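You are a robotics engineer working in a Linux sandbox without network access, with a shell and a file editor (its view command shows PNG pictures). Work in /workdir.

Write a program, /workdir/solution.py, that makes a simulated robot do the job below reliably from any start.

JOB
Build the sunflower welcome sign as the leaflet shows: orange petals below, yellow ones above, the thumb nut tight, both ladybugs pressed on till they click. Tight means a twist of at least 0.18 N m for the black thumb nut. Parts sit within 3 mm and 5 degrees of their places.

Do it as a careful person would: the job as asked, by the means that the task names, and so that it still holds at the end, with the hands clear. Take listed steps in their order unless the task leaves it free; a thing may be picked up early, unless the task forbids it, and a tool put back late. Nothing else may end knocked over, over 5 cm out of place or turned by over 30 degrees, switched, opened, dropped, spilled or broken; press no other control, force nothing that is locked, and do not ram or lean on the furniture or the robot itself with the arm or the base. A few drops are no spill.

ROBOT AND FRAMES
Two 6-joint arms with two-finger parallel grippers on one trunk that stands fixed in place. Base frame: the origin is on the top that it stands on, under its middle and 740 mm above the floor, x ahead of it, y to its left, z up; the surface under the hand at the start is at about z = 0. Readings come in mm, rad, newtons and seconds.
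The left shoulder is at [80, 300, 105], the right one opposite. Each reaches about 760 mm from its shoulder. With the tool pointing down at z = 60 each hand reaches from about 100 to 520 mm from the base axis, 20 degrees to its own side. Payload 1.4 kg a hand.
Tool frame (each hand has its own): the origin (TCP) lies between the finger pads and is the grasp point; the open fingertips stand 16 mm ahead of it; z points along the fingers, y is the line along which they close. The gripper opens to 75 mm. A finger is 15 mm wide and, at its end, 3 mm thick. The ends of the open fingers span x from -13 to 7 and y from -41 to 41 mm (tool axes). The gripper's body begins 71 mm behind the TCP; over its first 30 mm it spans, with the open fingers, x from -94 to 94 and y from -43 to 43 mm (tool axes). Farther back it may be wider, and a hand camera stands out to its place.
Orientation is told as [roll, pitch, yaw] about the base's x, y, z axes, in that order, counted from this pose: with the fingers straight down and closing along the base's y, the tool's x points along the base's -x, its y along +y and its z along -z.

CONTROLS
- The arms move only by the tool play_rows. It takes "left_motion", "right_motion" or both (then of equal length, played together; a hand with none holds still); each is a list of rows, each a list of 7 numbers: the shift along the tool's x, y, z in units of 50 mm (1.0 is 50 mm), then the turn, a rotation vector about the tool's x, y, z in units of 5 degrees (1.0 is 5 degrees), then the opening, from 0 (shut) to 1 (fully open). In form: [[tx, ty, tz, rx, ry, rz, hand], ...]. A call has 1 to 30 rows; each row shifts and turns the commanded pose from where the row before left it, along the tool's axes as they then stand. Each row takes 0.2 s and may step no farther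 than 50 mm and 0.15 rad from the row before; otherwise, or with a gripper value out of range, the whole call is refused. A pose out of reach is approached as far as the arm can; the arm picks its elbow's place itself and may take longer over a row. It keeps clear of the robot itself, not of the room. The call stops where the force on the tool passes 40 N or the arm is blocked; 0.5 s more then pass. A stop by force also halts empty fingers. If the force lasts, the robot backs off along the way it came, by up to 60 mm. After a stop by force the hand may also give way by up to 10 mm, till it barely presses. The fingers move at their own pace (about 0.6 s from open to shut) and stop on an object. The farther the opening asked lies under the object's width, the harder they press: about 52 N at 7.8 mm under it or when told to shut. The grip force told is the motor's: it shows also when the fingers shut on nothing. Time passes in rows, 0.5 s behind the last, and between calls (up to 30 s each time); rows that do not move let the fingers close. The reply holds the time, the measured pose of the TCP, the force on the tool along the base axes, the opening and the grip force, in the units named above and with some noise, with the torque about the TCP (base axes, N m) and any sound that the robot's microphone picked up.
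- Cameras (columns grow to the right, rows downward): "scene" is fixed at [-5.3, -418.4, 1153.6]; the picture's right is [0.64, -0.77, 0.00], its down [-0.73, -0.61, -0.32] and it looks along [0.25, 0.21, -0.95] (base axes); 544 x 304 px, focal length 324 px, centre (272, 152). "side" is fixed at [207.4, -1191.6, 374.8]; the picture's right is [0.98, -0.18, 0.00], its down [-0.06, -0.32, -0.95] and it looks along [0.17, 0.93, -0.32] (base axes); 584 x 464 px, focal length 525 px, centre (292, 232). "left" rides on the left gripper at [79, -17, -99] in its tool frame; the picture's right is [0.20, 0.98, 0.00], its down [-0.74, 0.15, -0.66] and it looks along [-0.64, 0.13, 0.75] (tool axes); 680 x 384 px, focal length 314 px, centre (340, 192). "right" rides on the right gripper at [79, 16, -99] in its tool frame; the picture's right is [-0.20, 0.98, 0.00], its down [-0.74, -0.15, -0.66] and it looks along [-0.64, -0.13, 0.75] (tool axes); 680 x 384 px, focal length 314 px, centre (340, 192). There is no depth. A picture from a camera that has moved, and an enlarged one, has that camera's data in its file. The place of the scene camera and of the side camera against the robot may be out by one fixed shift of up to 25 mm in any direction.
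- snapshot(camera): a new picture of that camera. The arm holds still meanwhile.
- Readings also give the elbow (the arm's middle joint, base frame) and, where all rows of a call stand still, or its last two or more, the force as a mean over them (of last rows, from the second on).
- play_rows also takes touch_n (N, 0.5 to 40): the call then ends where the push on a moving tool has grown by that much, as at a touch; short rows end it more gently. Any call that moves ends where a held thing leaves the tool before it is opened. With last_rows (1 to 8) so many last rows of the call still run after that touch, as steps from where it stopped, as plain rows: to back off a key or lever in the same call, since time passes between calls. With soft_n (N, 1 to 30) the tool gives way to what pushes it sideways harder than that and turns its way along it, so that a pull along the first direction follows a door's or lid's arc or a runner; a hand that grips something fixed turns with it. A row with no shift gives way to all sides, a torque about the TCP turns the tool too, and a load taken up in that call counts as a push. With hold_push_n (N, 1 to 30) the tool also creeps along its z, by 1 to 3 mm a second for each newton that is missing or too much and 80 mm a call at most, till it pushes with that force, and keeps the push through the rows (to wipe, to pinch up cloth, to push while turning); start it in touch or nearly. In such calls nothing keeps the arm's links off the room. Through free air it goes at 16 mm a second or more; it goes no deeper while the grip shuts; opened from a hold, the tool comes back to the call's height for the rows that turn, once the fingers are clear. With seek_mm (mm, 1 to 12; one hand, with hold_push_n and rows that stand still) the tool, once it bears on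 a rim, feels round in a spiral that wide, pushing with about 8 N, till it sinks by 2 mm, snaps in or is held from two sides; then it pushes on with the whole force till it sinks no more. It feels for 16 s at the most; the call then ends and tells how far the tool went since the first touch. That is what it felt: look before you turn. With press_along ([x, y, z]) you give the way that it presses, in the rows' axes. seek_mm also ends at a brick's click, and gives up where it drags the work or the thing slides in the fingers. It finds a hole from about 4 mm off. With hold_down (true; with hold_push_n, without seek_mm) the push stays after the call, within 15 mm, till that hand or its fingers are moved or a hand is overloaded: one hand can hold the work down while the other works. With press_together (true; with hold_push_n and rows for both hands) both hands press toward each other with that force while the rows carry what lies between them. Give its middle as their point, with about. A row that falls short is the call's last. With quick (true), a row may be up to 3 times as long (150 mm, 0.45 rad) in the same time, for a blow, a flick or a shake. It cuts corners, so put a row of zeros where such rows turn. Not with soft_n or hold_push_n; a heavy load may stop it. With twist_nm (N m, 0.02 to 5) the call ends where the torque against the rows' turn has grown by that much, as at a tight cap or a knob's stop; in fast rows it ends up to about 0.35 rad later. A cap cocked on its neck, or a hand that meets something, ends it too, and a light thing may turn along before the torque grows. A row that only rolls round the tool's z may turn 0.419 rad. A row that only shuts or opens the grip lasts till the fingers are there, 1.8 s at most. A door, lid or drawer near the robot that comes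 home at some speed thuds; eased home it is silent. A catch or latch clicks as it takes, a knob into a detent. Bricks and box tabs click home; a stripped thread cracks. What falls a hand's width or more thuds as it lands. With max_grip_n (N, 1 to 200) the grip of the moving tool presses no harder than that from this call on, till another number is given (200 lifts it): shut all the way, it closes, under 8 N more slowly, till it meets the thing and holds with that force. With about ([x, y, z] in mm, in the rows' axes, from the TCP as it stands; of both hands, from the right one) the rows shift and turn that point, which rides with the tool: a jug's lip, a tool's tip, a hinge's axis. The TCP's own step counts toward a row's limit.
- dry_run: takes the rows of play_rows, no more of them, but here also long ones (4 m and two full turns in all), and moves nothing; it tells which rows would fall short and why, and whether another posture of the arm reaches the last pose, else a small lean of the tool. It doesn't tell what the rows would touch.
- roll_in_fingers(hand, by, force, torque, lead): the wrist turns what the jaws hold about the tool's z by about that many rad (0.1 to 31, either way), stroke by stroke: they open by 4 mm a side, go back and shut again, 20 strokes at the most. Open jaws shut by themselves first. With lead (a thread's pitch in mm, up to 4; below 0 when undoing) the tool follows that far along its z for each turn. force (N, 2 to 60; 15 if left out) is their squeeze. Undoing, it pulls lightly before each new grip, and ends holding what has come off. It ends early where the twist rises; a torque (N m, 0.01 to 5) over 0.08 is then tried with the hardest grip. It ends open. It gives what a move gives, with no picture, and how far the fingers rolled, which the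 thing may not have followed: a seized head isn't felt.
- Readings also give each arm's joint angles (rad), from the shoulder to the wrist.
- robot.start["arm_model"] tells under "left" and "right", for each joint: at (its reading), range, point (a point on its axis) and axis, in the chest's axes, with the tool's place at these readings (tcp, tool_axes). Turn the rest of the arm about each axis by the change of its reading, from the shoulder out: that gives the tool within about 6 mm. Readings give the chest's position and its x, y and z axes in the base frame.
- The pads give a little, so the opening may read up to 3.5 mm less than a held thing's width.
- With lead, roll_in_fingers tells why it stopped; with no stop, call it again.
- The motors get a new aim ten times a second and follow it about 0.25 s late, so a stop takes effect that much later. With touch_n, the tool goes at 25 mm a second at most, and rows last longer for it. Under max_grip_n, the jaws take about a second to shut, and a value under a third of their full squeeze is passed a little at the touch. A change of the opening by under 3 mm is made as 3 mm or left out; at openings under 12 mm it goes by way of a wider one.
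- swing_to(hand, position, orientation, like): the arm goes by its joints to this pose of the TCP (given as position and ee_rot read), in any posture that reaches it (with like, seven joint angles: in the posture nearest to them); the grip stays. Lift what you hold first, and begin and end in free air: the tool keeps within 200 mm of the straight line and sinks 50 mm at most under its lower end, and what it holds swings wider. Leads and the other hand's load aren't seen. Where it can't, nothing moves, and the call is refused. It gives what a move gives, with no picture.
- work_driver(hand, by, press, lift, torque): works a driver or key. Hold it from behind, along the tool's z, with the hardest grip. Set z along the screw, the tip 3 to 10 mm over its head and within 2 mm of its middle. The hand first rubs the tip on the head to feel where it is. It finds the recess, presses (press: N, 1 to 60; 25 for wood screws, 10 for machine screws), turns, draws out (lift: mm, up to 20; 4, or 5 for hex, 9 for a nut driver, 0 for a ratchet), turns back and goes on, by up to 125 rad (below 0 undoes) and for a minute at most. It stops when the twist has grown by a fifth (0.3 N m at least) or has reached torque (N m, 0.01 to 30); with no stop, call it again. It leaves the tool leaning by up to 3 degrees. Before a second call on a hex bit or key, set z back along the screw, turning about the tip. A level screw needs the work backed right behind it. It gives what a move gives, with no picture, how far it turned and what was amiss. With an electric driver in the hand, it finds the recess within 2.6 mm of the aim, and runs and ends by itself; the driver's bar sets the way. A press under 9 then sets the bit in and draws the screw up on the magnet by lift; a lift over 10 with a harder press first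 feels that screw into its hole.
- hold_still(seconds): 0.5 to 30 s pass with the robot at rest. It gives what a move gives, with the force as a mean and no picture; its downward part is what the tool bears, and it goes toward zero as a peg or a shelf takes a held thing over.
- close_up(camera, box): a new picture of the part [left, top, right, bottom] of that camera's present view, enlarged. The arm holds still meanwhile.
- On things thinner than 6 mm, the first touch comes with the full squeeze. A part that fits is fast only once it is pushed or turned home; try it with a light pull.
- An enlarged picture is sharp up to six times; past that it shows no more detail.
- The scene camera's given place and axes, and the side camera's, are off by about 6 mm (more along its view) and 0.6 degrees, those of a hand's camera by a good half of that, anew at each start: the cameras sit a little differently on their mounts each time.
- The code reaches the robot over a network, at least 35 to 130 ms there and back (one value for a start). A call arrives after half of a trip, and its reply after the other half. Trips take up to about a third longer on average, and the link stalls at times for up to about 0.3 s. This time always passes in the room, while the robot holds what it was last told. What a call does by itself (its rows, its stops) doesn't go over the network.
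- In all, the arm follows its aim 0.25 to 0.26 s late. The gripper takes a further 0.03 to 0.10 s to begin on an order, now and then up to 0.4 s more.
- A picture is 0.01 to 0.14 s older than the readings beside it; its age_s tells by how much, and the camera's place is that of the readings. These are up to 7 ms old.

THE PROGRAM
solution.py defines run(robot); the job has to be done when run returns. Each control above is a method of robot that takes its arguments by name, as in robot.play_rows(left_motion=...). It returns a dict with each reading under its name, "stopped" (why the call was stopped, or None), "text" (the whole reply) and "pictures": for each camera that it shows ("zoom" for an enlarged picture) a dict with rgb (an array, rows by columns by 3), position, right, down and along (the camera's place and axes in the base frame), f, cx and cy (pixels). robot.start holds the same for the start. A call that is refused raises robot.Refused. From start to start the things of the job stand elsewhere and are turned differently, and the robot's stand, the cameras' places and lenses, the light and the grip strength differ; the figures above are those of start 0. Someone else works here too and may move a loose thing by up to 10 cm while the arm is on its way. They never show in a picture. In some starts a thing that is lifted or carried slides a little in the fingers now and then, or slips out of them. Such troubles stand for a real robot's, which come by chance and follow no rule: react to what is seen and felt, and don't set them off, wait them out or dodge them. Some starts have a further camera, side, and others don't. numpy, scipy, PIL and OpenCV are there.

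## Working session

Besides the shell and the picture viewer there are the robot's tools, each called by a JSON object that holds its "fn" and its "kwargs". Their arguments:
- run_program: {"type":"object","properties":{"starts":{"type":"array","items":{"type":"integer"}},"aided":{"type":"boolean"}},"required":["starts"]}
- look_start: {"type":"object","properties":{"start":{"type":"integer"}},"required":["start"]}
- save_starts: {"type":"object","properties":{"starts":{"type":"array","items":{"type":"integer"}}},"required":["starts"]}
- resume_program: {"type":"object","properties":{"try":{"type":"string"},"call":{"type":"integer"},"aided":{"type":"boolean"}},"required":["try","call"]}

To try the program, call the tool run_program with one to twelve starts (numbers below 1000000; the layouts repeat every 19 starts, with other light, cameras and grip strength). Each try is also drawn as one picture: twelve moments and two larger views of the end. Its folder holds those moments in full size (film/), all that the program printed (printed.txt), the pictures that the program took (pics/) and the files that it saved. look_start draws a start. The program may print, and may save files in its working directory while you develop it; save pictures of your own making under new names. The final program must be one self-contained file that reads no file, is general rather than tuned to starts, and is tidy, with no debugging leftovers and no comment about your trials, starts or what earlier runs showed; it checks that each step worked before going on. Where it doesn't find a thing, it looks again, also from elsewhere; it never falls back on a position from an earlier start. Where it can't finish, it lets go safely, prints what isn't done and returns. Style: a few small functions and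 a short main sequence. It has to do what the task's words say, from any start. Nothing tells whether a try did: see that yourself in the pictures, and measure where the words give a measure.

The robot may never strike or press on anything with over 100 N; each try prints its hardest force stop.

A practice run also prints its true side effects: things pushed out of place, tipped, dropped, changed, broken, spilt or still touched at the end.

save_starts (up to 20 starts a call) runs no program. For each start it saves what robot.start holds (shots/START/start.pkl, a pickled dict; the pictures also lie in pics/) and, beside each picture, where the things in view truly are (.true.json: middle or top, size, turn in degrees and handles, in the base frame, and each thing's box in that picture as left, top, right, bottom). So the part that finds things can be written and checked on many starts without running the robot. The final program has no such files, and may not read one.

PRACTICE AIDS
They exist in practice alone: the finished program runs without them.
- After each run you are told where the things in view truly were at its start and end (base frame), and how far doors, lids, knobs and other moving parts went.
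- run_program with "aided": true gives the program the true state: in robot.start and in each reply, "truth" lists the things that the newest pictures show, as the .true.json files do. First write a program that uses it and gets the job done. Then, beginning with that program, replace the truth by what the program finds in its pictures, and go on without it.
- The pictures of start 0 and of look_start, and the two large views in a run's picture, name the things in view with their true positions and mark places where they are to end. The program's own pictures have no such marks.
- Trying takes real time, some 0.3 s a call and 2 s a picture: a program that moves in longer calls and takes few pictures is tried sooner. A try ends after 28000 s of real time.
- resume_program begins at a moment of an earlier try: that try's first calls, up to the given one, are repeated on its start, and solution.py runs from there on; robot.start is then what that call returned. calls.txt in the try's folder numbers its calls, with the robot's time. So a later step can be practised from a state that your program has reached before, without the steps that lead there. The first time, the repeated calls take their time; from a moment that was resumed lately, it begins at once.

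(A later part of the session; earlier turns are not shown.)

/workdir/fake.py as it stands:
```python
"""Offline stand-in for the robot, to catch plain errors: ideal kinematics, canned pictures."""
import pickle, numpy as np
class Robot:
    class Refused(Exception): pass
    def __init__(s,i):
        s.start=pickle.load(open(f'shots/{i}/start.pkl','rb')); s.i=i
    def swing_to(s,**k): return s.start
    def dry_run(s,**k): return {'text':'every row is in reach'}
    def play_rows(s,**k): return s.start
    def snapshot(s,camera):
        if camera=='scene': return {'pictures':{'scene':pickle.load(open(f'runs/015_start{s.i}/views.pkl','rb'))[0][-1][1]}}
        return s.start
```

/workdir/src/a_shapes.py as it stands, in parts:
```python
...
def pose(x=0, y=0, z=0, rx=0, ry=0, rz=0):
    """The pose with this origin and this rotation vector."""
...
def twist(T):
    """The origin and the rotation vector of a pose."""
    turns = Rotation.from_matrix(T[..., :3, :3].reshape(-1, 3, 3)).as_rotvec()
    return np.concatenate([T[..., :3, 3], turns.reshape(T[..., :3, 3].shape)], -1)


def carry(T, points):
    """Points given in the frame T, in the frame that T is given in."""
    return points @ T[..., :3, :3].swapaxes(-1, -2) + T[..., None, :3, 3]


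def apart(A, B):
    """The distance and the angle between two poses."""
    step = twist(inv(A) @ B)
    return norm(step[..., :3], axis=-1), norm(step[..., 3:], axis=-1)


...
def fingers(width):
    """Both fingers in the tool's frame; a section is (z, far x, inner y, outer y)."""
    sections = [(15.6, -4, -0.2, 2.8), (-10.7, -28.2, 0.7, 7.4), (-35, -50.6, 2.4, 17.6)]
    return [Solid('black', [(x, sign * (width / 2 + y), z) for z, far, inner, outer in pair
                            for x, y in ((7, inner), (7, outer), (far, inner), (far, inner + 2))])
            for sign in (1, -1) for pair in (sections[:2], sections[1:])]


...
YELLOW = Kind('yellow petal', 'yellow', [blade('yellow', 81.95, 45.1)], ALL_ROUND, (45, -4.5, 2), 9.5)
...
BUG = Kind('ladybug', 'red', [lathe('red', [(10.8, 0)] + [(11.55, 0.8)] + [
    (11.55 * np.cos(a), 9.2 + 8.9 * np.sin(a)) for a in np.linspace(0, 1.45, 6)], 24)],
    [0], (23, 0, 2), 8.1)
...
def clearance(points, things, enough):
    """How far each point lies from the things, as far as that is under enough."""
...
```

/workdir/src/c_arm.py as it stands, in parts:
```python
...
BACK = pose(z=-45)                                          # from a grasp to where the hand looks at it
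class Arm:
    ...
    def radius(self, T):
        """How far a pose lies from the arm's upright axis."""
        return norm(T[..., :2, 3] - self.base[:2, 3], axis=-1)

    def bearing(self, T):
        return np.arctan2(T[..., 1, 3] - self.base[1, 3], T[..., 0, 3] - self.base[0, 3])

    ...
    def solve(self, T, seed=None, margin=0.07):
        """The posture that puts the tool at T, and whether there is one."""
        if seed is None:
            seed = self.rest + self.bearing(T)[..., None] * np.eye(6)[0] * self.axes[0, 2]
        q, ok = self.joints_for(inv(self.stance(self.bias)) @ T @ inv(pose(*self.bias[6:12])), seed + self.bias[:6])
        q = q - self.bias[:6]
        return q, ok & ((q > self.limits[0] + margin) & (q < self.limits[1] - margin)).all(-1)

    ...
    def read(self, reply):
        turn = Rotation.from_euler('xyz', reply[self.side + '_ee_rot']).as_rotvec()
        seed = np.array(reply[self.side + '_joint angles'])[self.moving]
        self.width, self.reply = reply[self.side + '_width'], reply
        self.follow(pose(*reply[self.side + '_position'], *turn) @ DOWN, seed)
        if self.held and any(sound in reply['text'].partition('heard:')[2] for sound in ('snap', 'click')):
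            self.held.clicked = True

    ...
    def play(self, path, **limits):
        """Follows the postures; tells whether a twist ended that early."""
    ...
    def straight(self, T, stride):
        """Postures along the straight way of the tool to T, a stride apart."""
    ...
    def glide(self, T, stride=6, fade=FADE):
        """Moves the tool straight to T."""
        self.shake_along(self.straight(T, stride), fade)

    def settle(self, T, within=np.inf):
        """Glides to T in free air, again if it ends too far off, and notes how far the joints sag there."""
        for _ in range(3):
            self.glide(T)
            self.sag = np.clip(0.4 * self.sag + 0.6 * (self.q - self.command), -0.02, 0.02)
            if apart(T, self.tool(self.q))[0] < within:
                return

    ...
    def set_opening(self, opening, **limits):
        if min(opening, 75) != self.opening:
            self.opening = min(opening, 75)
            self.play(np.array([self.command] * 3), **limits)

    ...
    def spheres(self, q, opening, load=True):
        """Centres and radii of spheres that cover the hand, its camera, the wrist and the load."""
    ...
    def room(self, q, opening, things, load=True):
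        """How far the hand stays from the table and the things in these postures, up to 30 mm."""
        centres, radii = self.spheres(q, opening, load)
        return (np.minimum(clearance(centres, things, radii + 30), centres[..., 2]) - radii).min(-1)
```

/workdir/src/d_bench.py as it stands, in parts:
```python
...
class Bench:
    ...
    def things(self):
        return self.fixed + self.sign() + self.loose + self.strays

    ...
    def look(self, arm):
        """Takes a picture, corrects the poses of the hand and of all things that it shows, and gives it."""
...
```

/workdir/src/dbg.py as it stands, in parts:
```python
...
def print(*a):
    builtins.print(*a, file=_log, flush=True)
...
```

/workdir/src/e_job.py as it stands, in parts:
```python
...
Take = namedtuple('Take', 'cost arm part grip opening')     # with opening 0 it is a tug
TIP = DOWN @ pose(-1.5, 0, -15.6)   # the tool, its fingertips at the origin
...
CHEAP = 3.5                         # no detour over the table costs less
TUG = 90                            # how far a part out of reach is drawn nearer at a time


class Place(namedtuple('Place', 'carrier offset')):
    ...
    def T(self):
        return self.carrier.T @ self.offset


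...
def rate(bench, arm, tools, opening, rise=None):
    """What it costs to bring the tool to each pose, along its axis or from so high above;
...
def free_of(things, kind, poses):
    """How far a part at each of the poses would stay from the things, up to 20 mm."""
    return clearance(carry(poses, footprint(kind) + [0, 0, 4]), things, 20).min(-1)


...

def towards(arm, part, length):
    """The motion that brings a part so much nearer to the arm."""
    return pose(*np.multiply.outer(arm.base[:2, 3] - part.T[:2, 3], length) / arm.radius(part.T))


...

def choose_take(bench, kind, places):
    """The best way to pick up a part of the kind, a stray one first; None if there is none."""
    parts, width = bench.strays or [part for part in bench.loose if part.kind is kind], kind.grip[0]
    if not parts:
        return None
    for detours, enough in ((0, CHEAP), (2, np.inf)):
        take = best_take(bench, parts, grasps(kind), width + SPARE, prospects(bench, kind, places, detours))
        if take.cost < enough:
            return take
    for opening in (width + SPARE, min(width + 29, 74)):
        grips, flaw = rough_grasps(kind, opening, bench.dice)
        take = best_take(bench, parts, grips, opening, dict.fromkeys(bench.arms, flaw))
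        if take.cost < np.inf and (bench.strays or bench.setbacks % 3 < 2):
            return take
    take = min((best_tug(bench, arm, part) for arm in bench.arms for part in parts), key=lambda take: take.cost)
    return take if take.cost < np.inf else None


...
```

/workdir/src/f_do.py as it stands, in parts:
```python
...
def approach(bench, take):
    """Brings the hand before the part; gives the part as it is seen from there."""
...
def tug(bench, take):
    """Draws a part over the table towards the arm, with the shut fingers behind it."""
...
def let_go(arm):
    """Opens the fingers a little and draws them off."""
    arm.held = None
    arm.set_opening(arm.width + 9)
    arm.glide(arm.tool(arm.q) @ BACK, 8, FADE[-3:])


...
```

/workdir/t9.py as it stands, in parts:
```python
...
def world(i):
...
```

```bash
cd /workdir; cat src/f_do.py; cat src/dbg.py; cat src/e_x3.py; cat t9.py
```

```text
# ---------------------------------------------------------------- handling the parts

def reach(bench, arm, before, tool):
    """Brings the tool to the pose before, if it can go on from there to the other."""
    if apart(before, arm.tool(arm.q))[0] > 100:
        arm.error = pose()
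    (first, second), ok = arm.solve(np.array([before, tool]), margin=0.04)
    if not ok.all():
        raise Setback('the pose is out of reach')
    if not bench.go(arm, first, second):
        arm.refused.append(second)
        raise Setback('the robot is in its own way')


def approach(bench, take):
    """Brings the hand before the part; gives the part as it is seen from there."""
    arm, kind, before = take.arm, take.part.kind, take.part.T
    tool = before @ take.grip
    arm.set_opening(take.opening)
    reach(bench, arm, tool @ BACK, pose(z=4) @ tool)
    arm.settle(tool @ BACK)
    bench.look(arm)
    if take.part in bench.loose:
        bench.loose.remove(take.part)
    for part in bench.strays or bench.loose:
        shift, turn = apart(before, part.T @ symmetries(kind))
        if part.kind is kind and part.support > 0.5 and shift.min() < 15 and turn.min() < 0.2:
            part.T = part.T @ symmetries(kind)[turn.argmin()]
            return part
    bench.lost = take.part if bench.strays else None
    raise Setback(f'the {kind.name} is not where it was')


def pick(bench, take):
    """Takes a part and lifts it."""
    arm, part = take.arm, approach(bench, take)
    tool = part.T @ take.grip
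    if arm.room(arm.straight(pose(z=4) @ tool, 10), take.opening, bench.things()).min() < 0:
        raise Setback(f'something lies in the way to the {part.kind.name}')
    arm.settle(pose(z=4) @ tool, within=4)
    arm.settle(tool, within=3)
    arm.grip = inv(arm.tool(arm.q)) @ part.T
    arm.grip[1, 3] = inv(take.grip)[1, 3]
    arm.set_opening(0, max_grip_n=200)
    if not 0.65 * part.kind.grip[0] < arm.width < take.opening - 5:
        bench.lost = part if bench.strays else None
        raise Setback(f'the fingers did not get the {part.kind.name}')
    (bench.strays or bench.loose).remove(part)
    arm.held, part.clicked = part, False
    arm.lift()


def tug(bench, take):
    """Draws a part over the table towards the arm, with the shut fingers behind it."""
    arm, part = take.arm, approach(bench, take)
    tool, pull = part.T @ take.grip, towards(arm, part, TUG)
    arm.settle(tool, within=3)
    arm.glide(pull @ tool)
    part.T, bench.strays = pull @ part.T, []
    arm.lift(15)
    arm.set_opening(75)
    arm.settle(arm.tool(arm.q) @ BACK)
    bench.look(arm)


def let_go(arm):
    """Opens the fingers a little and draws them off."""
    arm.held = None
    arm.set_opening(arm.width + 9)
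    arm.glide(arm.tool(arm.q) @ BACK, 8, FADE[-3:])


def look_at_load(bench, arm):
    """Measures the part in the fingers, also if it has turned or slid there; tells whether it shows."""
    part, grip = arm.held, arm.grip
    view = bench.look(arm)
    if part.support < 0.7:
        tool = arm.tool(arm.q)
        slide, pitch, turn = grid([-10, 0, 10], [-0.25, 0, 0.25], np.linspace(-0.7, 0.7, 5) if part.kind in BLADES else [0])
        trials = [part.T, *(tool @ pose(ry=pitch) @ grip @ pose(x=slide, rz=turn))]
        guess = best_fit([view], part.kind, trials, bench.things(), 2 * np.array(HELD), (16, 8, 4, 2))
        part.support = guess.support
        arm.grip = inv(tool) @ guess.T if guess.support > 0.55 else grip
        part.T = tool @ arm.grip
    return part.support > 0.55


def put_down(bench, arm, goal):
    """Lays the held part on the table."""
    part = arm.held
    reach(bench, arm, goal @ inv(arm.grip) @ BACK, pose(z=4) @ goal @ inv(arm.grip))
    arm.settle(goal @ inv(arm.grip) @ BACK)
    look_at_load(bench, arm)
    if free_of(bench.things(), part.kind, goal) < 4:
        raise Setback('something lies where the part was to go')
    arm.glide(pose(z=-1) @ goal @ inv(arm.grip))
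    part.T = pose(z=-goal[2, 3]) @ goal
    bench.loose.append(part)
    let_go(arm)


def line_up(bench, arm, place):
    """Brings the held part right above its pegs."""
    part, entry = arm.held, arm.held.kind.entry
    for attempt, height in enumerate([entry + 15] + [entry + 4] * 3):
        arm.settle(place.T @ pose(z=height) @ inv(arm.grip))
        if not look_at_load(bench, arm):
            raise Setback(f'the {part.kind.name} does not show in the fingers')
        if bench.board.support < 0.5:
            bench.board_lost = True
            raise Setback('the board does not show')
        x, y, _, rx, ry, _ = twist(inv(place.T) @ part.T)
        if attempt and np.hypot(x, y) < 1.2 and np.hypot(rx, ry) < 0.02:
            return


def lower(arm, goal):
    """Lowers the held part over its pegs, circling if it meets their tips; tells whether it is down."""
    part, entry = arm.held, arm.held.kind.entry
    phase = np.arange(12) * 1.15
    circles = pose(*((1.5 + phase / 5) * [np.cos(phase), np.sin(phase)]), rz=0.02 * np.sin(phase * 1.7))

    def stuck(level):
        return (inv(goal) @ part.T)[2, 3] > max(level, 0) + 3.5

    for level in sorted({max(entry - depth, -2) for depth in (6.5, 17, 50)}, reverse=True):
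        arm.glide(goal @ pose(z=level) @ inv(arm.grip), 2.5, FADE[-4:])
        if stuck(level):
            tools = goal @ pose(z=level - 1) @ np.r_[circles, [pose()]] @ inv(arm.grip)
            arm.shake_along(arm.solve(tools, arm.q)[0], FADE[-2:])
            if stuck(level):
                return False
    return True


def click_on(arm, goal):
    """Presses the held ladybug onto its peg; tells whether it clicked."""
    arm.glide(goal @ pose(z=1) @ inv(arm.grip), 2.5, FADE[-4:])
    for force, more in ((14, {'seek_mm': 3}), (20, {})):
        if not arm.held.clicked:
            arm.press(force, **more)
    return arm.held.clicked


def misfit(part, place):
    """About how far the rim of a part lies from where it should."""
    step = twist(inv(place.T) @ part.T)
    return norm(step[:3]) + part.kind.solids[0].radius * norm(step[3:5] if len(part.kind.turns) == 1 else step[3:])


def admit(bench, places):
    """Counts the stray part to the sign if it sits in one of the places; tells whether it does."""
    for part in bench.strays:
        place = min(places, key=partial(misfit, part))
        if part.support > 0.55 and misfit(part, place) < 5.5 and (part.clicked or part.kind is not BUG):
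            part.T, bench.strays = place.T, []
            bench.placed.append(part)
            place.carrier.riders.append(part)
            return True
    return False


def seat(bench, arm, place):
    """Puts the held part over its pegs, and checks that it sits there."""
    part = arm.held
    reach(bench, arm, place.T @ pose(z=part.kind.entry + 18) @ inv(arm.grip), place.T @ inv(arm.grip))
    for _ in range(2):
        line_up(bench, arm, place)
        if (click_on if part.kind is BUG else lower)(arm, place.T):
            break
        bench.unsettle(2, 0.01)
    else:
        raise Setback(f'the {part.kind.name} does not go down')
    part.T, bench.strays, bench.lost = place.T, [part], part
    let_go(arm)
    bench.look(arm)
    if not admit(bench, [place]):
        raise Setback(f'the {part.kind.name} may not sit right')
    bench.lost = None


def add_part(bench, step, count):
    """Makes the next move towards so many parts of a step on the sign; tells whether they are there."""
    kind, places = step[0], open_places(bench, *step)
    holder = next((arm for arm in bench.arms if arm.held), None)
    if holder:
        look_at_load(bench, holder)
        place = choose_place(bench, holder, places)
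        if place.carrier is TABLE:
            put_down(bench, holder, place.T)
        else:
            seat(bench, holder, place)
    elif not admit(bench, places):
        take = choose_take(bench, kind, places)
        if take:
            (pick if take.opening else tug)(bench, take)
        else:
            bench.search(kind)
    return sum(part.kind is kind for part in bench.placed) >= count


def recover(bench):
    """Frees the hands from the work, and finds again whatever is in doubt."""
    for arm in bench.arms:
        if arm.held and (arm.width < 10 or arm.held.clicked and arm.held.kind is BUG):
            bench.lost, arm.held = arm.held, None
        if not arm.held and not arm.opening:
            arm.set_opening(max(arm.width + 9, 15))
        if bench.setbacks and arm.room(arm.q, arm.width, bench.things()) < 8:
            arm.lift(30)
    if bench.board_lost:
        bench.take_bearings()
    if bench.lost:
        bench.hunt(bench.lost)
        bench.lost = None


def persist(bench, task, patience=24):
    """Works at a task till it tells that it is done, or the patience ends; tells which."""
    bench.setbacks = 0
    for _ in range(patience):
        try:
            recover(bench)
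            if task(bench):
                return True
        except (Setback, bench.robot.Refused) as setback:
            print('Trying again:', setback)
            bench.setbacks += 1
    return False


# ---- development only
import time, pickle, builtins
np.set_printoptions(precision=2, suppress=True, linewidth=200)
_n = [0]; _B = [None]; CAP = [2600]
_log = open('log.txt', 'w')
def print(*a):
    builtins.print(*a, file=_log, flush=True)
def now(): return max(a.reply['time'] for a in _B[0].arms) if _B[0] else 0
def draw(view, things, scene, name):
    im = view.rgb[..., ::-1].astype(np.uint8).copy()
    for t in things:
        o = outline(view, t, scene + view.blockers)
        for p in o[1]: cv2.circle(im, tuple(int(x) for x in p + .5), 0, (255, 255, 0) if t.support > .55 else (255, 0, 255), -1)
    cv2.imwrite(name, im[::-1, ::-1])
def tw(T): return (twist(T) * [1, 1, 1, 57.3, 57.3, 57.3]).round(1)
def xyt(T): return np.r_[T[:3, 3], 57.3 * np.arccos(np.clip(T[2, 2], -1, 1)), 57.3 * np.arctan2(T[1, 0], T[0, 0])].round()
_fit = fit
def fit(views, things, known, slacks, reaches, shared=0):
    r = _fit(views, things, known, slacks, reaches, shared)
    if tuple(reaches[-2:]) == (2, 2) or tuple(reaches[-2:]) == (3, 2):
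        _n[0] += 1
        draw(views[0], things, things + known, f'f{_n[0]:03d}.jpg')
        print(f'   fit{_n[0]}', *[(s.used * [1, 1, 1, 57.3, 57.3, 57.3]).round(1) for s in slacks[:2]], ' '.join(f'{t.kind.name[:2]}{t.support:.2f}/{t.edges:.0f}' for t in things if t.edges))
    return r
def wrap(owner, name, before=None, after=None):
    get, put = (owner.__getitem__, owner.__setitem__) if isinstance(owner, dict) else (partial(getattr, owner), partial(setattr, owner))
    f = get(name)
    def g(*a, **k):
        if before: before(*a, **k)
        r = f(*a, **k)
        if after: after(r, *a, **k)
        return r
    put(name, g)
G = globals()
wrap(G, 'pick', lambda b, t: print(f'{t.part.kind.name} {t.arm.side} cost {t.cost:.1f}', xyt(t.part.T), 'r', int(t.arm.radius(t.part.T)), 'grip', xyt(t.grip @ inv(TIP)), 'open', t.opening, 't', now()),
     lambda r, b, t: print('    width', t.arm.width, 'grip', xyt(inv(t.arm.grip) @ inv(TIP))))
wrap(G, 'seat', lambda b, a, p: print('  seat', xyt(p.T), 'grip', xyt(inv(a.grip) @ inv(TIP)), round(a.held.support, 2), 't', now()))
wrap(G, 'put_down', lambda b, a, T: print('  ferry', xyt(T), 'grip', xyt(inv(a.grip) @ inv(TIP)), round(a.held.support, 2), 't', now()))
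wrap(G, 'line_up', None, lambda r, b, a, p: print('    lined', tw(inv(p.T) @ a.held.T), round(a.held.support, 2), (a.sag * 1000).round()))
wrap(G, 'lower', None, lambda r, a, T: print('    down', r, tw(inv(T) @ a.held.T), a.reply[a.side + '_force']))
wrap(G, 'click_on', None, lambda r, a, T: print('    click', r, tw(inv(T) @ a.held.T), a.reply[a.side + '_force']))
wrap(G, 'admit', lambda b, P: [print('    sits', round(min(misfit(p, q) for q in P), 1), tw(inv(min(P, key=partial(misfit, p)).T) @ p.T), round(p.support, 2), int(p.edges)) for p in b.strays])
wrap(Arm, 'press', None, lambda r, a, f, **k: print('    PRESS', f, k, a.held.clicked, now()))
wrap(Bench, 'search', lambda b, k: print('  SEARCH', k.name, now()))
wrap(Bench, 'take_bearings', None, lambda r, b: print('  BEARINGS', [sum(t.kind is k for t in b.loose) for k in PARTS], xyt(b.board.T), [(a.bias[12:] * 1000).round() for a in b.arms], now()))
def _stray(r, views, part, known, dice):
    _n[0] += 1
    print(f'  HUNT{_n[0]}', part.kind.name, xyt(part.T), '->', xyt(r.T), round(r.support, 2), int(r.edges), now())
    for k, v in enumerate(views): draw(v, [r], [r] + known, f'f{_n[0]:03d}_{k}.jpg')
    _P(open(f'hunt{_n[0]}.pkl', 'wb')).dump(([(v.rgb.astype(np.uint8), v.T, v.f, v.middle, v.blockers) for v in views], part, known))
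wrap(G, 'find_stray', None, _stray)
_shake = Arm.shake_along
def _shake_along(self, path, fade):
    if len(path) == 13 and len(fade) == 2 and self.held: print('    CIRCLE', self.held.T[2, 3].round(1))
    _shake(self, path, fade)
Arm.shake_along = _shake_along
wrap(Arm, 'settle', None, lambda r, a, T, within=np.inf: within < 99 and apart(T, a.tool(a.q))[0] > within and print('    UNSETTLED', (a.tool(a.q) - T)[:3, 3]))

class TimeUp(Exception): pass
class Counted:
    def __init__(self, robot, n=0): self._r, self._n = robot, n
    def __getattr__(self, name):
        value = getattr(self._r, name)
        if name in ('start', 'Refused'): return value
        def call(**kw):
            self._n += 1
            r = value(**kw)
            if name == 'dry_run' and 'short' in r['text'] and not QUIET: print('    DRY', r['text'][:200])
            return r
        return call
QUIET = False
class _P(pickle.Pickler):
    def persistent_id(self, o):
        if isinstance(o, Counted): return 'ROBOT'
        if isinstance(o, type) and globals().get(o.__name__) is o: return o.__name__
        if isinstance(o, Kind) or o is TABLE:
            for k, v in globals().items():
                if v is o: return k
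def checkpoint(bench):
    for arm in bench.arms:
        arm.reply = {k: v for k, v in arm.reply.items() if k != 'pictures'}
    sights = [arm.sight for arm in bench.arms]
    for v in sights: v.rgb = v.linear = v.unlike = None
    _P(open(f'ck{bench.robot._n}.pkl', 'wb')).dump((bench, bench.robot._scene))
    print('== checkpoint', bench.robot._n)
def _before_recover(bench):
    checkpoint(bench)
    if now() > CAP[0]: raise TimeUp()
wrap(G, 'recover', _before_recover)
def unpickle(path, counted=None):
    class U(pickle.Unpickler):
        def persistent_load(self, pid): return counted if pid == 'ROBOT' else globals()[pid]
    return U(open(path, 'rb')).load()
def restore(robot, path):
    counted = Counted(robot, int(path.split('ck')[-1][:-4]))
    bench, counted._scene = unpickle(path, counted)
    robot.start.setdefault('pictures', {})['scene'] = counted._scene
    _B[0] = bench
    return bench
def begin(robot):
    if RESUME: return restore(robot, RESUME)
    counted = Counted(robot); counted._scene = robot.start['pictures']['scene']
    _B[0] = Bench(counted)
    return _B[0]

def snap(robot, arm, tag):
    ims = []
    for cam in ('scene', 'side', arm.side):
        try: ims.append(robot.snapshot(camera=cam)['pictures'][cam]['rgb'][..., ::-1])
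        except Exception: pass
    h = max(i.shape[0] for i in ims)
    cv2.imwrite(f's{tag}.jpg', np.hstack([np.pad(i, ((0, h - len(i)), (0, 0), (0, 0))) for i in ims]))
def _after_read(r, self, reply):
    text = reply.get('text', '')
    if 'heard' in text: print('    HEARD', text.partition('heard')[2][:40].split('\n')[0], reply['time'])
    if (reply.get('stopped') and 'sank' not in reply['stopped']) or 'out of reach' in text:
        print('    STOP', reply['time'], reply['stopped'], 'tool', xyt(self.tool(self.q) @ inv(TIP)), 'q', self.q.round(2), 'F', reply[self.side + '_force'], text[text.find('out of reach'):][:200].replace('\n', ' | '))
        if 'force' in str(reply['stopped']) or 'blocked' in str(reply['stopped']): snap(self.robot, self, int(reply['time']))
wrap(Arm, 'read', None, _after_read)
def do_step(bench, step):
    for count in range(1 + sum(p.kind is step[0] for p in bench.placed), len(step[2]) + 1):
        if not persist(bench, partial(add_part, step=step, count=count)):
            print('GAVE UP', step[0].name)
            return False
    return True
RESUME = None
def circle(bench, arm, z=69):
    axis = bench.board.T @ FLOWER @ pose(z=z)
    q, ok = arm.solve(pose(*axis[:3, 3], rz=arm.bearing(axis) + np.arange(2.1, -2.1, -0.1)) @ TIP, margin=0.1)
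    runs = np.split(np.arange(len(ok)), np.flatnonzero(np.diff(ok)) + 1)
    return q[max(runs, key=lambda run: ok[run].sum())]

def helped(arm, path):
    return path + np.abs(FRICTION) * np.clip(np.gradient(path, axis=0) / 0.002, -1, 1) * 0.9 - arm.sag

def nut_test(bench, mode):
    arm = bench.arms[0]
    nut = next(p for p in bench.placed if p.kind is NUT)
    arm.set_opening(58)
    q = circle(bench, arm)
    print('circle', len(q), q[0], q[-1])
    reach(bench, arm, arm.tool(q[0]) @ pose(z=-30), arm.tool(q[0]))
    def grip(force):
        arm.settle(arm.tool(circle(bench, arm, 73)[0]))
        b0 = bench.board.T
        bench.unsettle(3, 0.02)
        bench.placed.remove(nut); bench.strays = [nut]
        try: bench.look(arm)
        finally: bench.placed.append(nut); bench.strays = []
        print('   board moved', tw(inv(b0) @ bench.board.T)[[0, 1, 5]], 'nut', tw(inv(bench.board.T @ FLOWER @ pose(z=66)) @ nut.T)[:5], round(nut.support, 2))
        nut.T = bench.board.T @ FLOWER @ pose(z=np.clip(nut.T[2, 3], 66, 73))
        q = circle(bench, arm)
        arm.settle(arm.tool(q[0]))
        arm.set_opening(0, max_grip_n=force)
        return q
    def back():
        arm.set_opening(58)
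        q = circle(bench, arm, 73)
        k = np.abs(q[:, 5] - arm.q[5]).argmin()
        if k: arm.play(q[:k + 1][::-1] - arm.sag)
    def rep(tag):
        r = arm.reply
        print('  ', tag, r['time'], 'tip', (inv(bench.board.T @ FLOWER) @ arm.tool(arm.q) @ inv(TIP))[:3, 3], 'J6', arm.q[5].round(3), 'lag', ((arm.command - arm.q) * 1000).round(), 'F', r['right_force'], 'T', r['right_ft_torque'], 'w', r['right_width'], r['right_grasp_force'])
    total = 0
    for n in range(15):
        q = grip(15 if mode < 2 else 200); rep('gripped'); j = arm.q[5]
        stopped = arm.play(helped(arm, q)[1:] if mode != 1 else q[1:] - arm.sag, twist_nm=0.15)
        total += abs(arm.q[5] - j); rep(f'stroke {n} {total:.1f} {stopped}')
        back()
        if stopped and total > 25: break
    checkpoint(bench)
    for n in range(2):
        q = grip(200); rep('gripped')
        fine = np.array([np.interp(np.arange(0, 12, 0.3), np.arange(len(q)), col) for col in q.T]).T
        if n == 0:
            stopped = arm.play(helped(arm, fine)[1:], twist_nm=0.3); rep(f'slow {stopped}')
        else:
            path = helped(arm, fine)
            for k in range(1, 20):
                arm.play(path[[k, k]]); rep(f'step {k}')
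                if abs(arm.reply['right_ft_torque'][2]) > (0.6 if mode else 1.0): break
        back()
    grip(200); arm.set_opening(58); arm.lift(30)
    nut.T = bench.board.T @ FLOWER @ pose(z=66)

def sweep(bench):
    global QUIET
    QUIET = True; out = []; rng = np.random.default_rng(1)
    for arm in bench.arms:
        s = -np.sign(arm.base[1, 3]); n = 0
        bench.go(arm, arm.solve(arm.base @ pose(rz=s * 0.6) @ pose(300, 0, 150) @ DOWN)[0])
        while n < 170:
            r, z, tilt, roll, lean = rng.uniform((180, 0, -0.45, -1.9, -0.5), (620, 130, 0.7, 1.9, 0.5))
            q, ok = arm.solve(arm.base @ pose(r, 0, z, lean, -tilt) @ pose(rz=roll) @ TIP)
            if not ok: continue
            n += 1
            path = np.array([q] * 16); path[:, 0] = s * np.r_[0.6, np.arange(1.0, 1.9, 0.06)]
            text = bench.robot.dry_run(**arm.rows(path))['text']
            out.append((arm.side, path, text, arm.links(path), arm.flange(path), arm.pivots))
        bench.park(arm)
    pickle.dump(out, open('sweep.pkl', 'wb')); QUIET = False

def run(robot):
    bench = begin(robot); CAP[0] = 1150
    persist(bench, lambda b: True)
    mode = int(bench.board.T[0, 3] + 0.5) // 4 % 3
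    key = min(KEYS, key=lambda k: np.hypot(*(bench.board.T[:2, 3] - k[:2])))
    mode = key[2]
    if key[3]: sweep(bench)
    try:
        for k in (1, 3, 4):
            do_step(bench, STEPS[k])
        try: nut_test(bench, mode)
        except (Setback, StopIteration) as e: print('NUT TEST', repr(e))
        for k in (5, 6):
            do_step(bench, STEPS[k])
    except TimeUp: print('TIME UP')
    checkpoint(bench)
    for arm in bench.arms: bench.park(arm)
    print(time.process_time(), [(a.bias[12:] * 1000).round() for a in bench.arms])
KEYS = [(330.0, -320.0, 0, 0), (319.0, -328.0, 0, 0), (312.0, -262.0, 1, 0), (344.0, -303.0, 2, 0), (298.0, -326.0, 2, 0), (313.0, -313.0, 0, 1)]
import sys,time
for f in ('a_shapes','b_vision','c_arm','d_bench','e_job'): exec(open(f'src/{f}.py').read())
import fake,json,pickle
np.set_printoptions(precision=1,suppress=True,linewidth=200)
K={'blue sign board':BOARD,'orange petal':ORANGE,'yellow petal':YELLOW,'star plate':STAR,'brown seed disc':DISC,'green wooden leaf':LEAF}
EX=pickle.load(open('tmp/extra.pkl','rb'))
def world(i):
    r=fake.Robot(i); b=Bench(r)
    for t in json.load(open(f'shots/{i}/pics/000_scene.true.json'))['things']:
        k=K[t['name']]; th=Thing(k,pose(*t['centre'][:2],rz=np.radians(t['yaw']-90*(k is STAR))))
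        if k is BOARD: b.board=th
        else: b.loose.append(th)
    for n,T in EX[i]: b.loose.append(Thing(next(k for k in PARTS if k.name==n),T))
    p=r.start['pictures']['scene']; v=View(p,nominal_camera(p),table_colour(p['rgb'])); L=find_leaflet(v)
    if L is not None: b.fixed.append(Thing(LEAFLET,L))
    b.extent=np.vstack([b.extent]+[t.T[:2,3] for t in b.things()])
    return b
if __name__=='__main__':
  for i in map(int,sys.argv[1:]):
    b=world(i); out=[]; t0=time.time()
    import os
    if os.environ.get('FAR'): FAR=1; far=[t for t in b.loose if min(a.radius(t.T) for a in b.arms)>490]
    else: far=b.loose[:]
    for kind,by,offs in STEPS:
        if by is STAR and not any(t.kind is STAR for t in b.placed): b.placed.append(Thing(STAR,b.board.T@POST@pose(z=27)))
        for n in range(25):
            pl=open_places(b,kind,by,offs)
            if not pl or not any(t.kind is kind for t in b.loose): break
            hide=[t for t in b.loose if t.kind is kind and t not in far]; b.loose=[t for t in b.loose if t not in hide]
            if not any(t.kind is kind for t in b.loose): break
            w=choose_take(b,kind,pl)
            if not w:
                out.append(f'!!{kind.name[:2]}'+str([(twist(t.T)[[0,1,5]]*[1,1,57.3]).round().astype(int).tolist() for t in b.loose if t.kind is kind])); 
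                b.loose=[t for t in b.loose if t.kind is not kind]; break
            if not w.opening:
                T=w.part.T@w.grip@inv(TIP); out.append(f'~{w.arm.side[0].upper()}{w.cost:.0f}[r{w.arm.radius(w.part.T):.0f} tip{w.arm.radius(T):.0f} t{np.arccos(-w.grip[2,2]):.2f} J{w.arm.solve(w.part.T@w.grip)[0][[2,5]]}]'); w.part.T=towards(w.arm,w.part,65)@w.part.T; continue
            rough=not any(np.allclose(w.grip,g) for g in grasps(kind))
            if os.environ.get('FAR'):
                b.loose.remove(w.part); out.append(f"{kind.name[:2]}{w.arm.side[0].upper()}{w.cost:.0f}"+(f'[r{w.arm.radius(w.part.T):.0f} t{np.arccos(-w.grip[2,2]):.2f} o{w.opening:.0f}]' if rough else '')); continue
            a=w.arm; a.held,a.grip,a.width=w.part,inv(w.grip),kind.grip[0]-1.5; w.part.support=1; b.loose.remove(w.part); r=a.radius(w.part.T)
            try: p=choose_place(b,a,pl)
            except Setback: out.append('!!noplace'); a.held=None; continue
            a.held=None; w.part.T=p.T
            out.append(f"{'>' if p.carrier is TABLE else kind.name[:2]}{a.side[0].upper()}{w.cost:.0f}"+(f'[r{r:.0f} t{np.arccos(-w.grip[2,2]):.2f} o{w.opening:.0f}]' if rough else ''))
            (b.loose if p.carrier is TABLE else b.placed).append(w.part)
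    print(i,f'{time.time()-t0:.0f}s',' '.join(out),flush=True)
```

```bash
cd /workdir; cat > t29.py <<'E'
import sys
sys.argv=sys.argv[:1]
exec(open('t9.py').read().split("if __name__")[0])
for i,kind,xy in ((10,BUG,(686,-549)),(16,BUG,(601,-724)),(8,YELLOW,(715,13))):
    bench=world(i); part=min((t for t in bench.loose if t.kind is kind),key=lambda t:norm(t.T[:2,3]-xy))
    print(i,twist(part.T), 'leaflet',twist(bench.fixed[-1].T), [ (t.kind.name,twist(t.T)[[0,1,5]].round(1)) for t in bench.loose if t is not part and apart(t.T,part.T)[0]<150])
    for arm in bench.arms:
        if arm.radius(part.T)>760: continue
        low, high = (-30, -40, -0.5, 0, -1.9), (60, 40, 0.5, 1.15, 1.9)
        out, side, heading, tilt, roll = bench.dice.uniform(low, high, (60000, 5)).T
        tips = pose(*part.T[:2, 3], rz=arm.bearing(part.T)) @ pose(out, side, 3, rz=heading)
        tools = tips @ pose(ry=-tilt) @ pose(rz=roll) @ TIP
        track = carry(towards(arm, part, np.linspace(8, 45, 6)), tips[:, :3, 3] + [0, 0, 2.5])
        bites = clearance(track, [part], 1).min(0) < -4.5
        fine = arm.radius(tools @ pose(z=-186)) < 610
        k=np.flatnonzero(bites&fine)
        q,ok=arm.solve(pose(z=4)@tools[k]); q2,ok2=arm.solve(tools[k]@BACK)
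        print(arm.side,'bites',bites.sum(),'fine',len(k),'ok',ok.sum(),(ok&ok2).sum())
        k,q=k[ok&ok2],q[ok&ok2]
        if not len(k): continue
        r0=arm.room(q,0,[],load=False); r1=arm.room(q,0,[part],load=False); r2=arm.room(q,0,bench.things(),load=False)
        print(' table',(r0>2.5).sum(),'part',(r1>2.5).sum(),'all',(r2>2.5).sum())
        for j in np.argsort(-r2)[:5]: print('   ',np.array([out,side,heading*57,tilt*57,roll*57])[:,k[j]],r0[j].round(1),r1[j].round(1),r2[j].round(1),q[j].round(2).tolist())
E
OMP_NUM_THREADS=1 python t29.py
```

```text
10 [ 686.4 -548.5    0.     0.     0.     0. ] leaflet [ 590. -291.    0.    0.    0.    0.] []
right bites 5419 fine 3109 ok 1107 1100
 table 396 part 65 all 0
    [ 39.7  -5.7  22.4  63.6 -87.2] -0.1 -0.1 -0.1 [-0.56, 1.35, 0.61, 0.14, 1.06, 1.25]
    [ 31.   -0.1  22.6  61.8 -66.2] 2.8 -0.9 -0.9 [-0.54, 1.31, 0.6, 0.22, 1.08, 0.87]
    [ 21.1  -6.5  22.4  61.5 -78.6] 3.1 -1.4 -1.4 [-0.56, 1.23, 0.79, 0.12, 1.07, 1.08]
    [ 38.9  -6.2  20.5  61.8 -92.2] -1.6 -1.6 -1.6 [-0.56, 1.31, 0.67, 0.14, 1.1, 1.34]
    [ 24.4  -0.7  26.3  65.1 -54.4] -0.7 -2.8 -2.8 [-0.55, 1.27, 0.7, 0.12, 1.0, 0.66]
16 [ 600.7 -723.7    0.     0.     0.     0. ] leaflet [ 590.  -305.     0.     0.     0.     0.1] []
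right bites 5420 fine 2738 ok 810 804
 table 265 part 27 all 27
    [ 39.4  -1.6 -20.1  51.6 -89.2] 4.8 4.8 4.8 [-0.66, 1.23, 0.68, 0.36, 1.85, 1.8]
    [ 35.4   4.5  -7.6  50.3 -88.2] 4.7 4.7 4.7 [-0.7, 1.24, 0.65, 0.37, 1.64, 1.61]
    [36.  -6.5 16.  50.9 86.6] 4.6 4.6 4.6 [-0.67, 1.22, 0.69, 0.36, 1.35, -1.7]
    [ 37.7  -5.1  -9.6  51.1 -92.1] 5.0 4.6 4.6 [-0.71, 1.22, 0.71, 0.32, 1.67, 1.69]
    [33.3 -1.2 18.8 49.9 85.1] 4.5 4.5 4.5 [-0.67, 1.23, 0.65, 0.41, 1.32, -1.71]
8 [715.  13.   0.   0.   0.   1.] leaflet [ 620. -382.    0.    0.    0.   -0.] []
right bites 26324 fine 7792 ok 1173 1167
 table 320 part 0 all 0
    [ 16.3 -24.    4.4  61.   77. ] 3.6 -1.5 -1.5 [0.46, 1.26, 0.73, 0.08, 1.52, -1.38]
    [ 19.1 -22.7 -19.2  58.4 -84.9] 4.2 -2.4 -2.4 [0.42, 1.28, 0.67, 0.19, 1.84, 1.66]
    [ 25.6 -16.8 -21.5  60.8 -84.8] 3.6 -2.7 -2.7 [0.44, 1.31, 0.65, 0.15, 1.9, 1.68]
    [ 11.7 -23.4  -8.6  64.5  76.9] -0.5 -2.7 -2.7 [0.52, 1.29, 0.73, 0.0, 1.77, -1.25]
    [ 21.6 -21.8 -22.7  64.8 -90.6] -3.2 -3.2 -3.2 [0.45, 1.24, 0.86, -0.07, 1.93, 1.77]
left bites 35422 fine 11606 ok 1839 1834
 table 550 part 0 all 0
    [ 27.1 -33.   19.6  62.1  72.7] 2.9 1.8 1.8 [0.49, 1.26, 0.74, 0.09, 1.94, 1.48]
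    [ 28.9 -35.5  -7.1  57.2 -92.3] 4.2 1.1 1.1 [0.52, 1.31, 0.62, 0.21, 1.55, -1.63]
    [ 23.4 -34.3  27.   65.2  60.9] 0.9 0.9 0.9 [0.53, 1.27, 0.72, 0.08, 2.11, 1.34]
    [ 33.3 -32.4  10.5  63.5  75.4] 0.9 0.9 0.9 [0.44, 1.27, 0.75, 0.02, 1.76, 1.42]
    [ 33.4 -19.1  13.9  61.5  78. ] 3.2 0.7 0.7 [0.44, 1.28, 0.7, 0.1, 1.8, 1.5]
```

```bash
cd /workdir; ls shots/10/pics; python - <<'E'
import cv2,numpy as np
ims=[]
for i in (10,8):
    a=cv2.imread(f'shots/{i}/pics/000_scene.png'); a=cv2.resize(a,None,fx=2,fy=2,interpolation=cv2.INTER_CUBIC); ims.append(a)
cv2.imwrite('tmp/m.png',np.vstack(ims))
E
```

```text
000_left.json
000_left.png
000_left.true.json
000_right.json
000_right.png
000_right.true.json
000_scene.json
000_scene.png
000_scene.true.json
000_side.json
000_side.png
000_side.true.json
```

View /workdir/tmp/m.png

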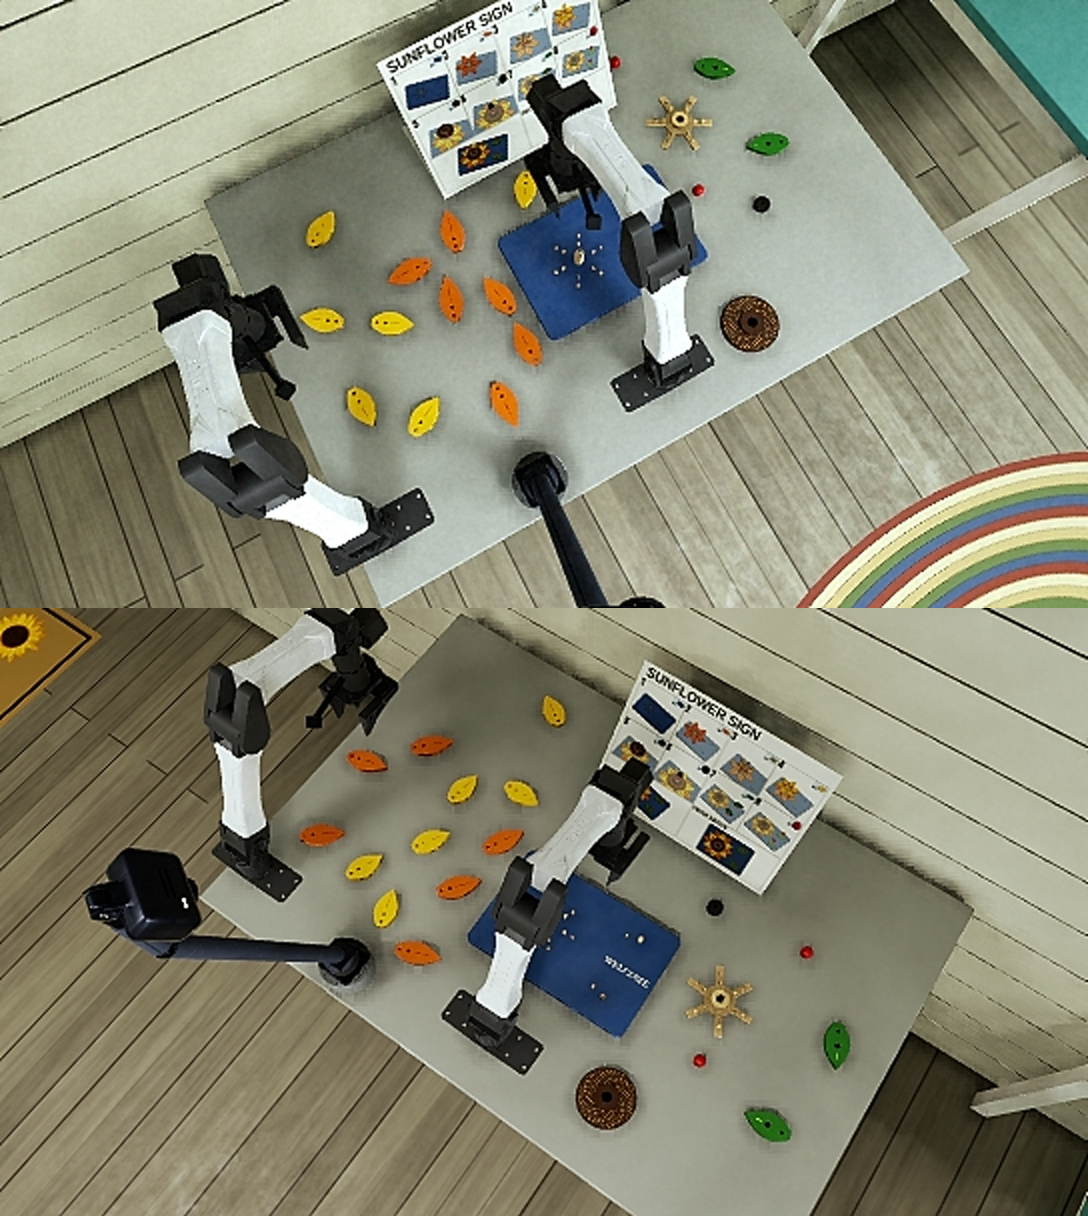

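```bash
cd /workdir; cat > t29.py <<'E'
import sys
sys.argv=sys.argv[:1]
exec(open('t9.py').read().split("if __name__")[0])
np.set_printoptions(precision=2,suppress=True,linewidth=200)
for i,kind,xy in ((10,BUG,(686,-549)),):
    bench=world(i); part=min((t for t in bench.loose if t.kind is kind),key=lambda t:norm(t.T[:2,3]-xy))
    print(i,twist(part.T), 'leaflet',twist(bench.fixed[-1].T))
    arm=bench.arms[0]; print(arm.limits)
    low, high = (5, -8, -0.9, 0.6, -2.0), (45, 8, 0.9, 1.15, 2.0)
    out, side, heading, tilt, roll = bench.dice.uniform(low, high, (60000, 5)).T
    tips = pose(*part.T[:2, 3], rz=arm.bearing(part.T)) @ pose(out, side, 3, rz=heading)
    tools = tips @ pose(ry=-tilt) @ pose(rz=roll) @ TIP
    k=np.flatnonzero(arm.radius(tools @ pose(z=-186)) < 610)
    q,ok=arm.solve(pose(z=4)@tools[k]); k,q=k[ok],q[ok]
    r0=arm.room(q,0,[],load=False); k,q=k[r0>2.5],q[r0>2.5]
    c,r=arm.spheres(q,0); gap=clearance(c,bench.fixed,r+30)-r
    r1=arm.room(q,0,[part],load=False)
    for j in np.argsort(-gap.min(1))[:12]:
        s=gap[j].argmin(); print(np.array([out,side,heading*57,tilt*57,roll*57])[:,k[j]].round(),'leaflet',gap[j].min().round(1),'part',r1[j].round(1),s,c[j,s].round(),r[s],q[j])
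E
OMP_NUM_THREADS=1 python t29.py; python - <<'E'
import cv2,numpy as np
a=cv2.imread('/workdir/shots/10/pics/000_side.png'); print(a.shape)
b=cv2.imread('/workdir/shots/10/pics/000_right.png')[::-1,::-1]
a=cv2.resize(a,None,fx=1.6,fy=1.6,interpolation=cv2.INTER_CUBIC)
cv2.imwrite('/workdir/tmp/m.png',a)
E
```

```text
10 [ 686.35 -548.52    0.      0.      0.      0.  ] leaflet [ 590.   -291.      0.      0.      0.      0.03]
[[-2.58 -1.54  0.52 -1.54  0.03 -2.06]
 [ 3.02  2.06  3.05  1.54  3.11  2.06]]
[  7.  -6.  30.  59. -82.] leaflet 30.0 part -8.2 0 [ 689. -551.    6.] 0.0 [-0.59  1.29  0.63  0.33  0.96  1.02]
[  8.  -1.  29.  59. -84.] leaflet 30.0 part -7.9 0 [ 693. -547.    7.] 0.0 [-0.58  1.28  0.64  0.31  0.98  1.05]
[  9.  -6.  29.  62. -70.] leaflet 30.0 part -7.0 180 [ 563. -486.   54.] 27.0 [-0.58  1.26  0.7   0.23  0.96  0.84]
[  7.  -6.  26.  58. -68.] leaflet 29.9 part -7.5 180 [ 567. -480.   60.] 27.0 [-0.57  1.25  0.66  0.32  1.04  0.82]
[  6.  -6.  25.  54. -76.] leaflet 29.4 part -8.1 180 [ 579. -475.   77.] 27.0 [-0.56  1.27  0.6   0.42  1.08  0.95]
[  8.   3.  28.  57. -89.] leaflet 29.1 part -8.3 180 [ 587. -474.   89.] 27.0 [-0.57  1.28  0.64  0.35  1.01  1.15]
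[  8.   4.  28.  60. -88.] leaflet 28.8 part -7.8 180 [ 582. -473.   81.] 27.0 [-0.57  1.22  0.81  0.17  0.99  1.17]
[  9.  -4.  26.  58. -77.] leaflet 28.5 part -7.9 180 [ 576. -476.   72.] 27.0 [-0.57  1.25  0.68  0.31  1.03  0.97]
[  5.  -7.  24.  53. -89.] leaflet 28.0 part -7.7 180 [ 592. -474.   96.] 27.0 [-0.57  1.24  0.67  0.41  1.1   1.17]
[ 10.  -5.  26.  58. -89.] leaflet 27.9 part -7.4 180 [ 586. -478.   86.] 27.0 [-0.58  1.23  0.75  0.24  1.02  1.18]
[  6.   8.  29.  59. -88.] leaflet 27.7 part -8.7 179 [ 646. -550.   61.] 18.0 [-0.56  1.23  0.78  0.22  0.99  1.14]
[ 11.   3.  30.  61. -72.] leaflet 27.7 part -7.4 180 [ 569. -481.   58.] 27.0 [-0.57  1.3   0.61  0.29  0.95  0.87]
(464, 584, 3)
```

View /workdir/tmp/m.png

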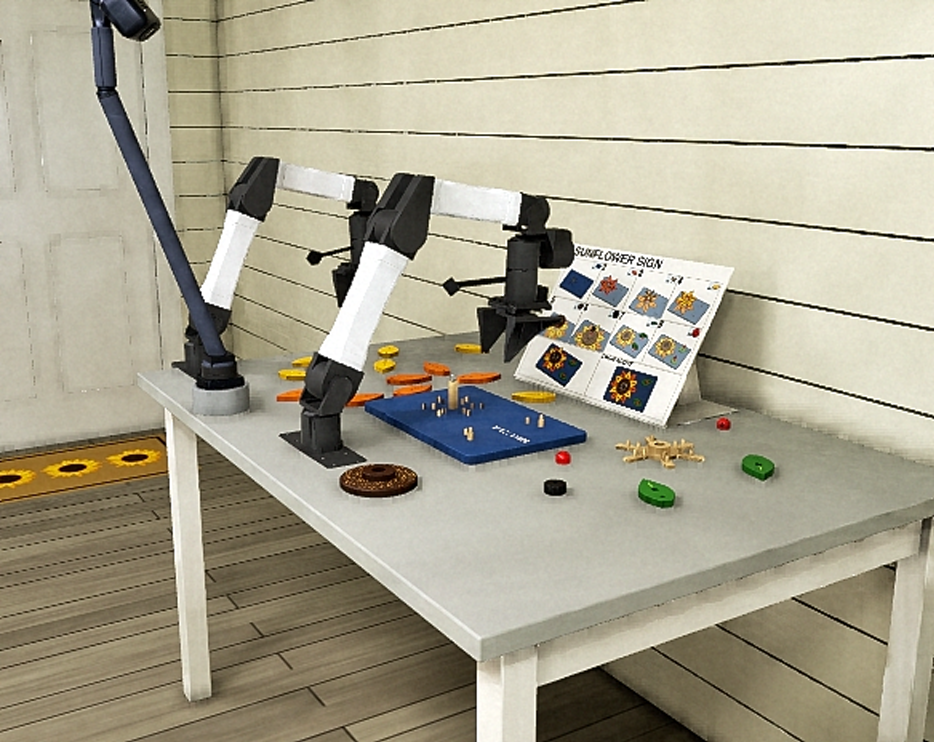

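```bash
cd /workdir; python - <<'E'
import re
s=open('src/e_job.py').read()
a=s.index('def towards('); b=s.index('def choose_take(')
s=s[:a]+'''def pull(tool, share=1):
    """The motion of a tug, or of a share of it: over the table, back along the fingers."""
    return pose(*np.multiply.outer(-tool[:2, 2], share) * TUG / norm(tool[:2, 2]))


def best_tug(bench, arm, part):
    """The best way to lay the shut fingers flat on a part, so as to draw it nearer to the arm."""
    low, high = (25 - 0.8 * part.kind.solids[0].radius, -0.7, 0.4, 1.3), (28, 0.7, 1.05, 1.85)
    out, heading, tilt, roll = bench.dice.uniform(low, high, (3000, 4)).T
    tips = pose(*part.T[:2, 3], rz=arm.bearing(part.T) + heading) @ pose(out, 0, HOVER, ry=-tilt)
    tools = tips @ pose(rz=roll * (-1) ** np.arange(len(roll))) @ TIP @ pose(x=5)
    costs = rate(bench, arm, tools, 0) + (28 - out) / 8
    others, takes = [thing for thing in bench.things() if thing is not part], []
    for k in np.argsort(costs)[:min(80, np.isfinite(costs).sum())]:
        way = pull(tools[k], np.linspace(0, 1, 7))
        q, ok = arm.solve(pose(z=5 - HOVER) @ way @ tools[k])
        if ok.all() and arm.room(q, 0, others).min() > 0:
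            cost = costs[k] + (10 - free_of(others, part.kind, way[1:] @ part.T).min()).clip(0)
            takes.append(Take(cost, arm, part, inv(part.T) @ tools[k], 0))
    return min(takes, key=lambda take: take.cost, default=Take(np.inf, arm, part, None, 0))


'''+s[b:]
s=s.replace("TUG = 90                            # how far a part out of reach is drawn nearer at a time\n",
"TUG = 90                            # how far a part out of reach is drawn nearer at a time,\nHOVER = 22                          # and how high the fingertips stand before that\n")
open('src/e_job.py','w').write(s)
s=open('src/f_do.py').read()
a=s.index('def tug('); b=s.index('def let_go(')
s=s[:a]+'''def tug(bench, take):
    """Draws a part over the table towards the arm, with the shut fingers laid on it."""
    arm, part = take.arm, approach(bench, take)
    tool = part.T @ take.grip
    arm.settle(tool, within=3)
    arm.glide(pose(z=3 - HOVER) @ tool)
    arm.play(arm.straight(pose(z=-5 - HOVER) @ pull(tool) @ tool, 5) - arm.sag)
    part.T, bench.strays = pull(tool) @ part.T, []
    arm.glide(pose(z=10) @ pull(tool) @ tool)
    arm.set_opening(75)
    arm.settle(pull(tool) @ tool @ BACK)
    bench.look(arm)


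'''+s[b:]
open('src/f_do.py','w').write(s)
s=open('t9.py').read()
s=s.replace("w.part.T=towards(w.arm,w.part,65)@w.part.T","w.part.T=pull(w.part.T@w.grip,0.8)@w.part.T")
open('t9.py','w').write(s)
E
FAR=1 OMP_NUM_THREADS=1 python t9.py 8 10 16 & FAR=1 OMP_NUM_THREADS=1 python t9.py 0 4 18 3; wait
```

```text
0 14s orR6 yeL7 ~R3[r662 tip690 t0.83 J[ 0.9 -1.7]] leR5[r592 t0.71 o74] laR3
8 33s yeR2 ~L6[r715 tip736 t1.03 J[0.8 1.8]] yeR7[r664 t0.79 o56] thR2 leR5 ~R3[r646 tip675 t0.72 J[ 0.9 -1.8]] leR5[r575 t0.75 o74] laR9
4 21s stR3 yeL5 yeL6 leR4[r594 t0.79 o58] laR4[r633 t0.78 o34]
10 46s orR3 stR3 yeL9 leR6 ~R4[r679 tip706 t0.90 J[0.9 1.6]] leR9[r608 t0.80 o74] ~R5[r674 tip694 t1.01 J[0.9 1.2]] laR6
18 46s orR3 yeL6 ~L3[r666 tip694 t0.83 J[0.9 1.7]] yeL7[r596 t0.74 o56] thR8 leR4[r549 t0.37 o74] laR4
16 42s orL5[r613 t0.78 o56] yeL5 yeL6 leR7 ~R4[r687 tip714 t0.93 J[ 0.9 -1.7]] laR7
3 39s orR2 orL3[r556 t0.43 o56] thR5[r622 t0.74 o43] thR9
```

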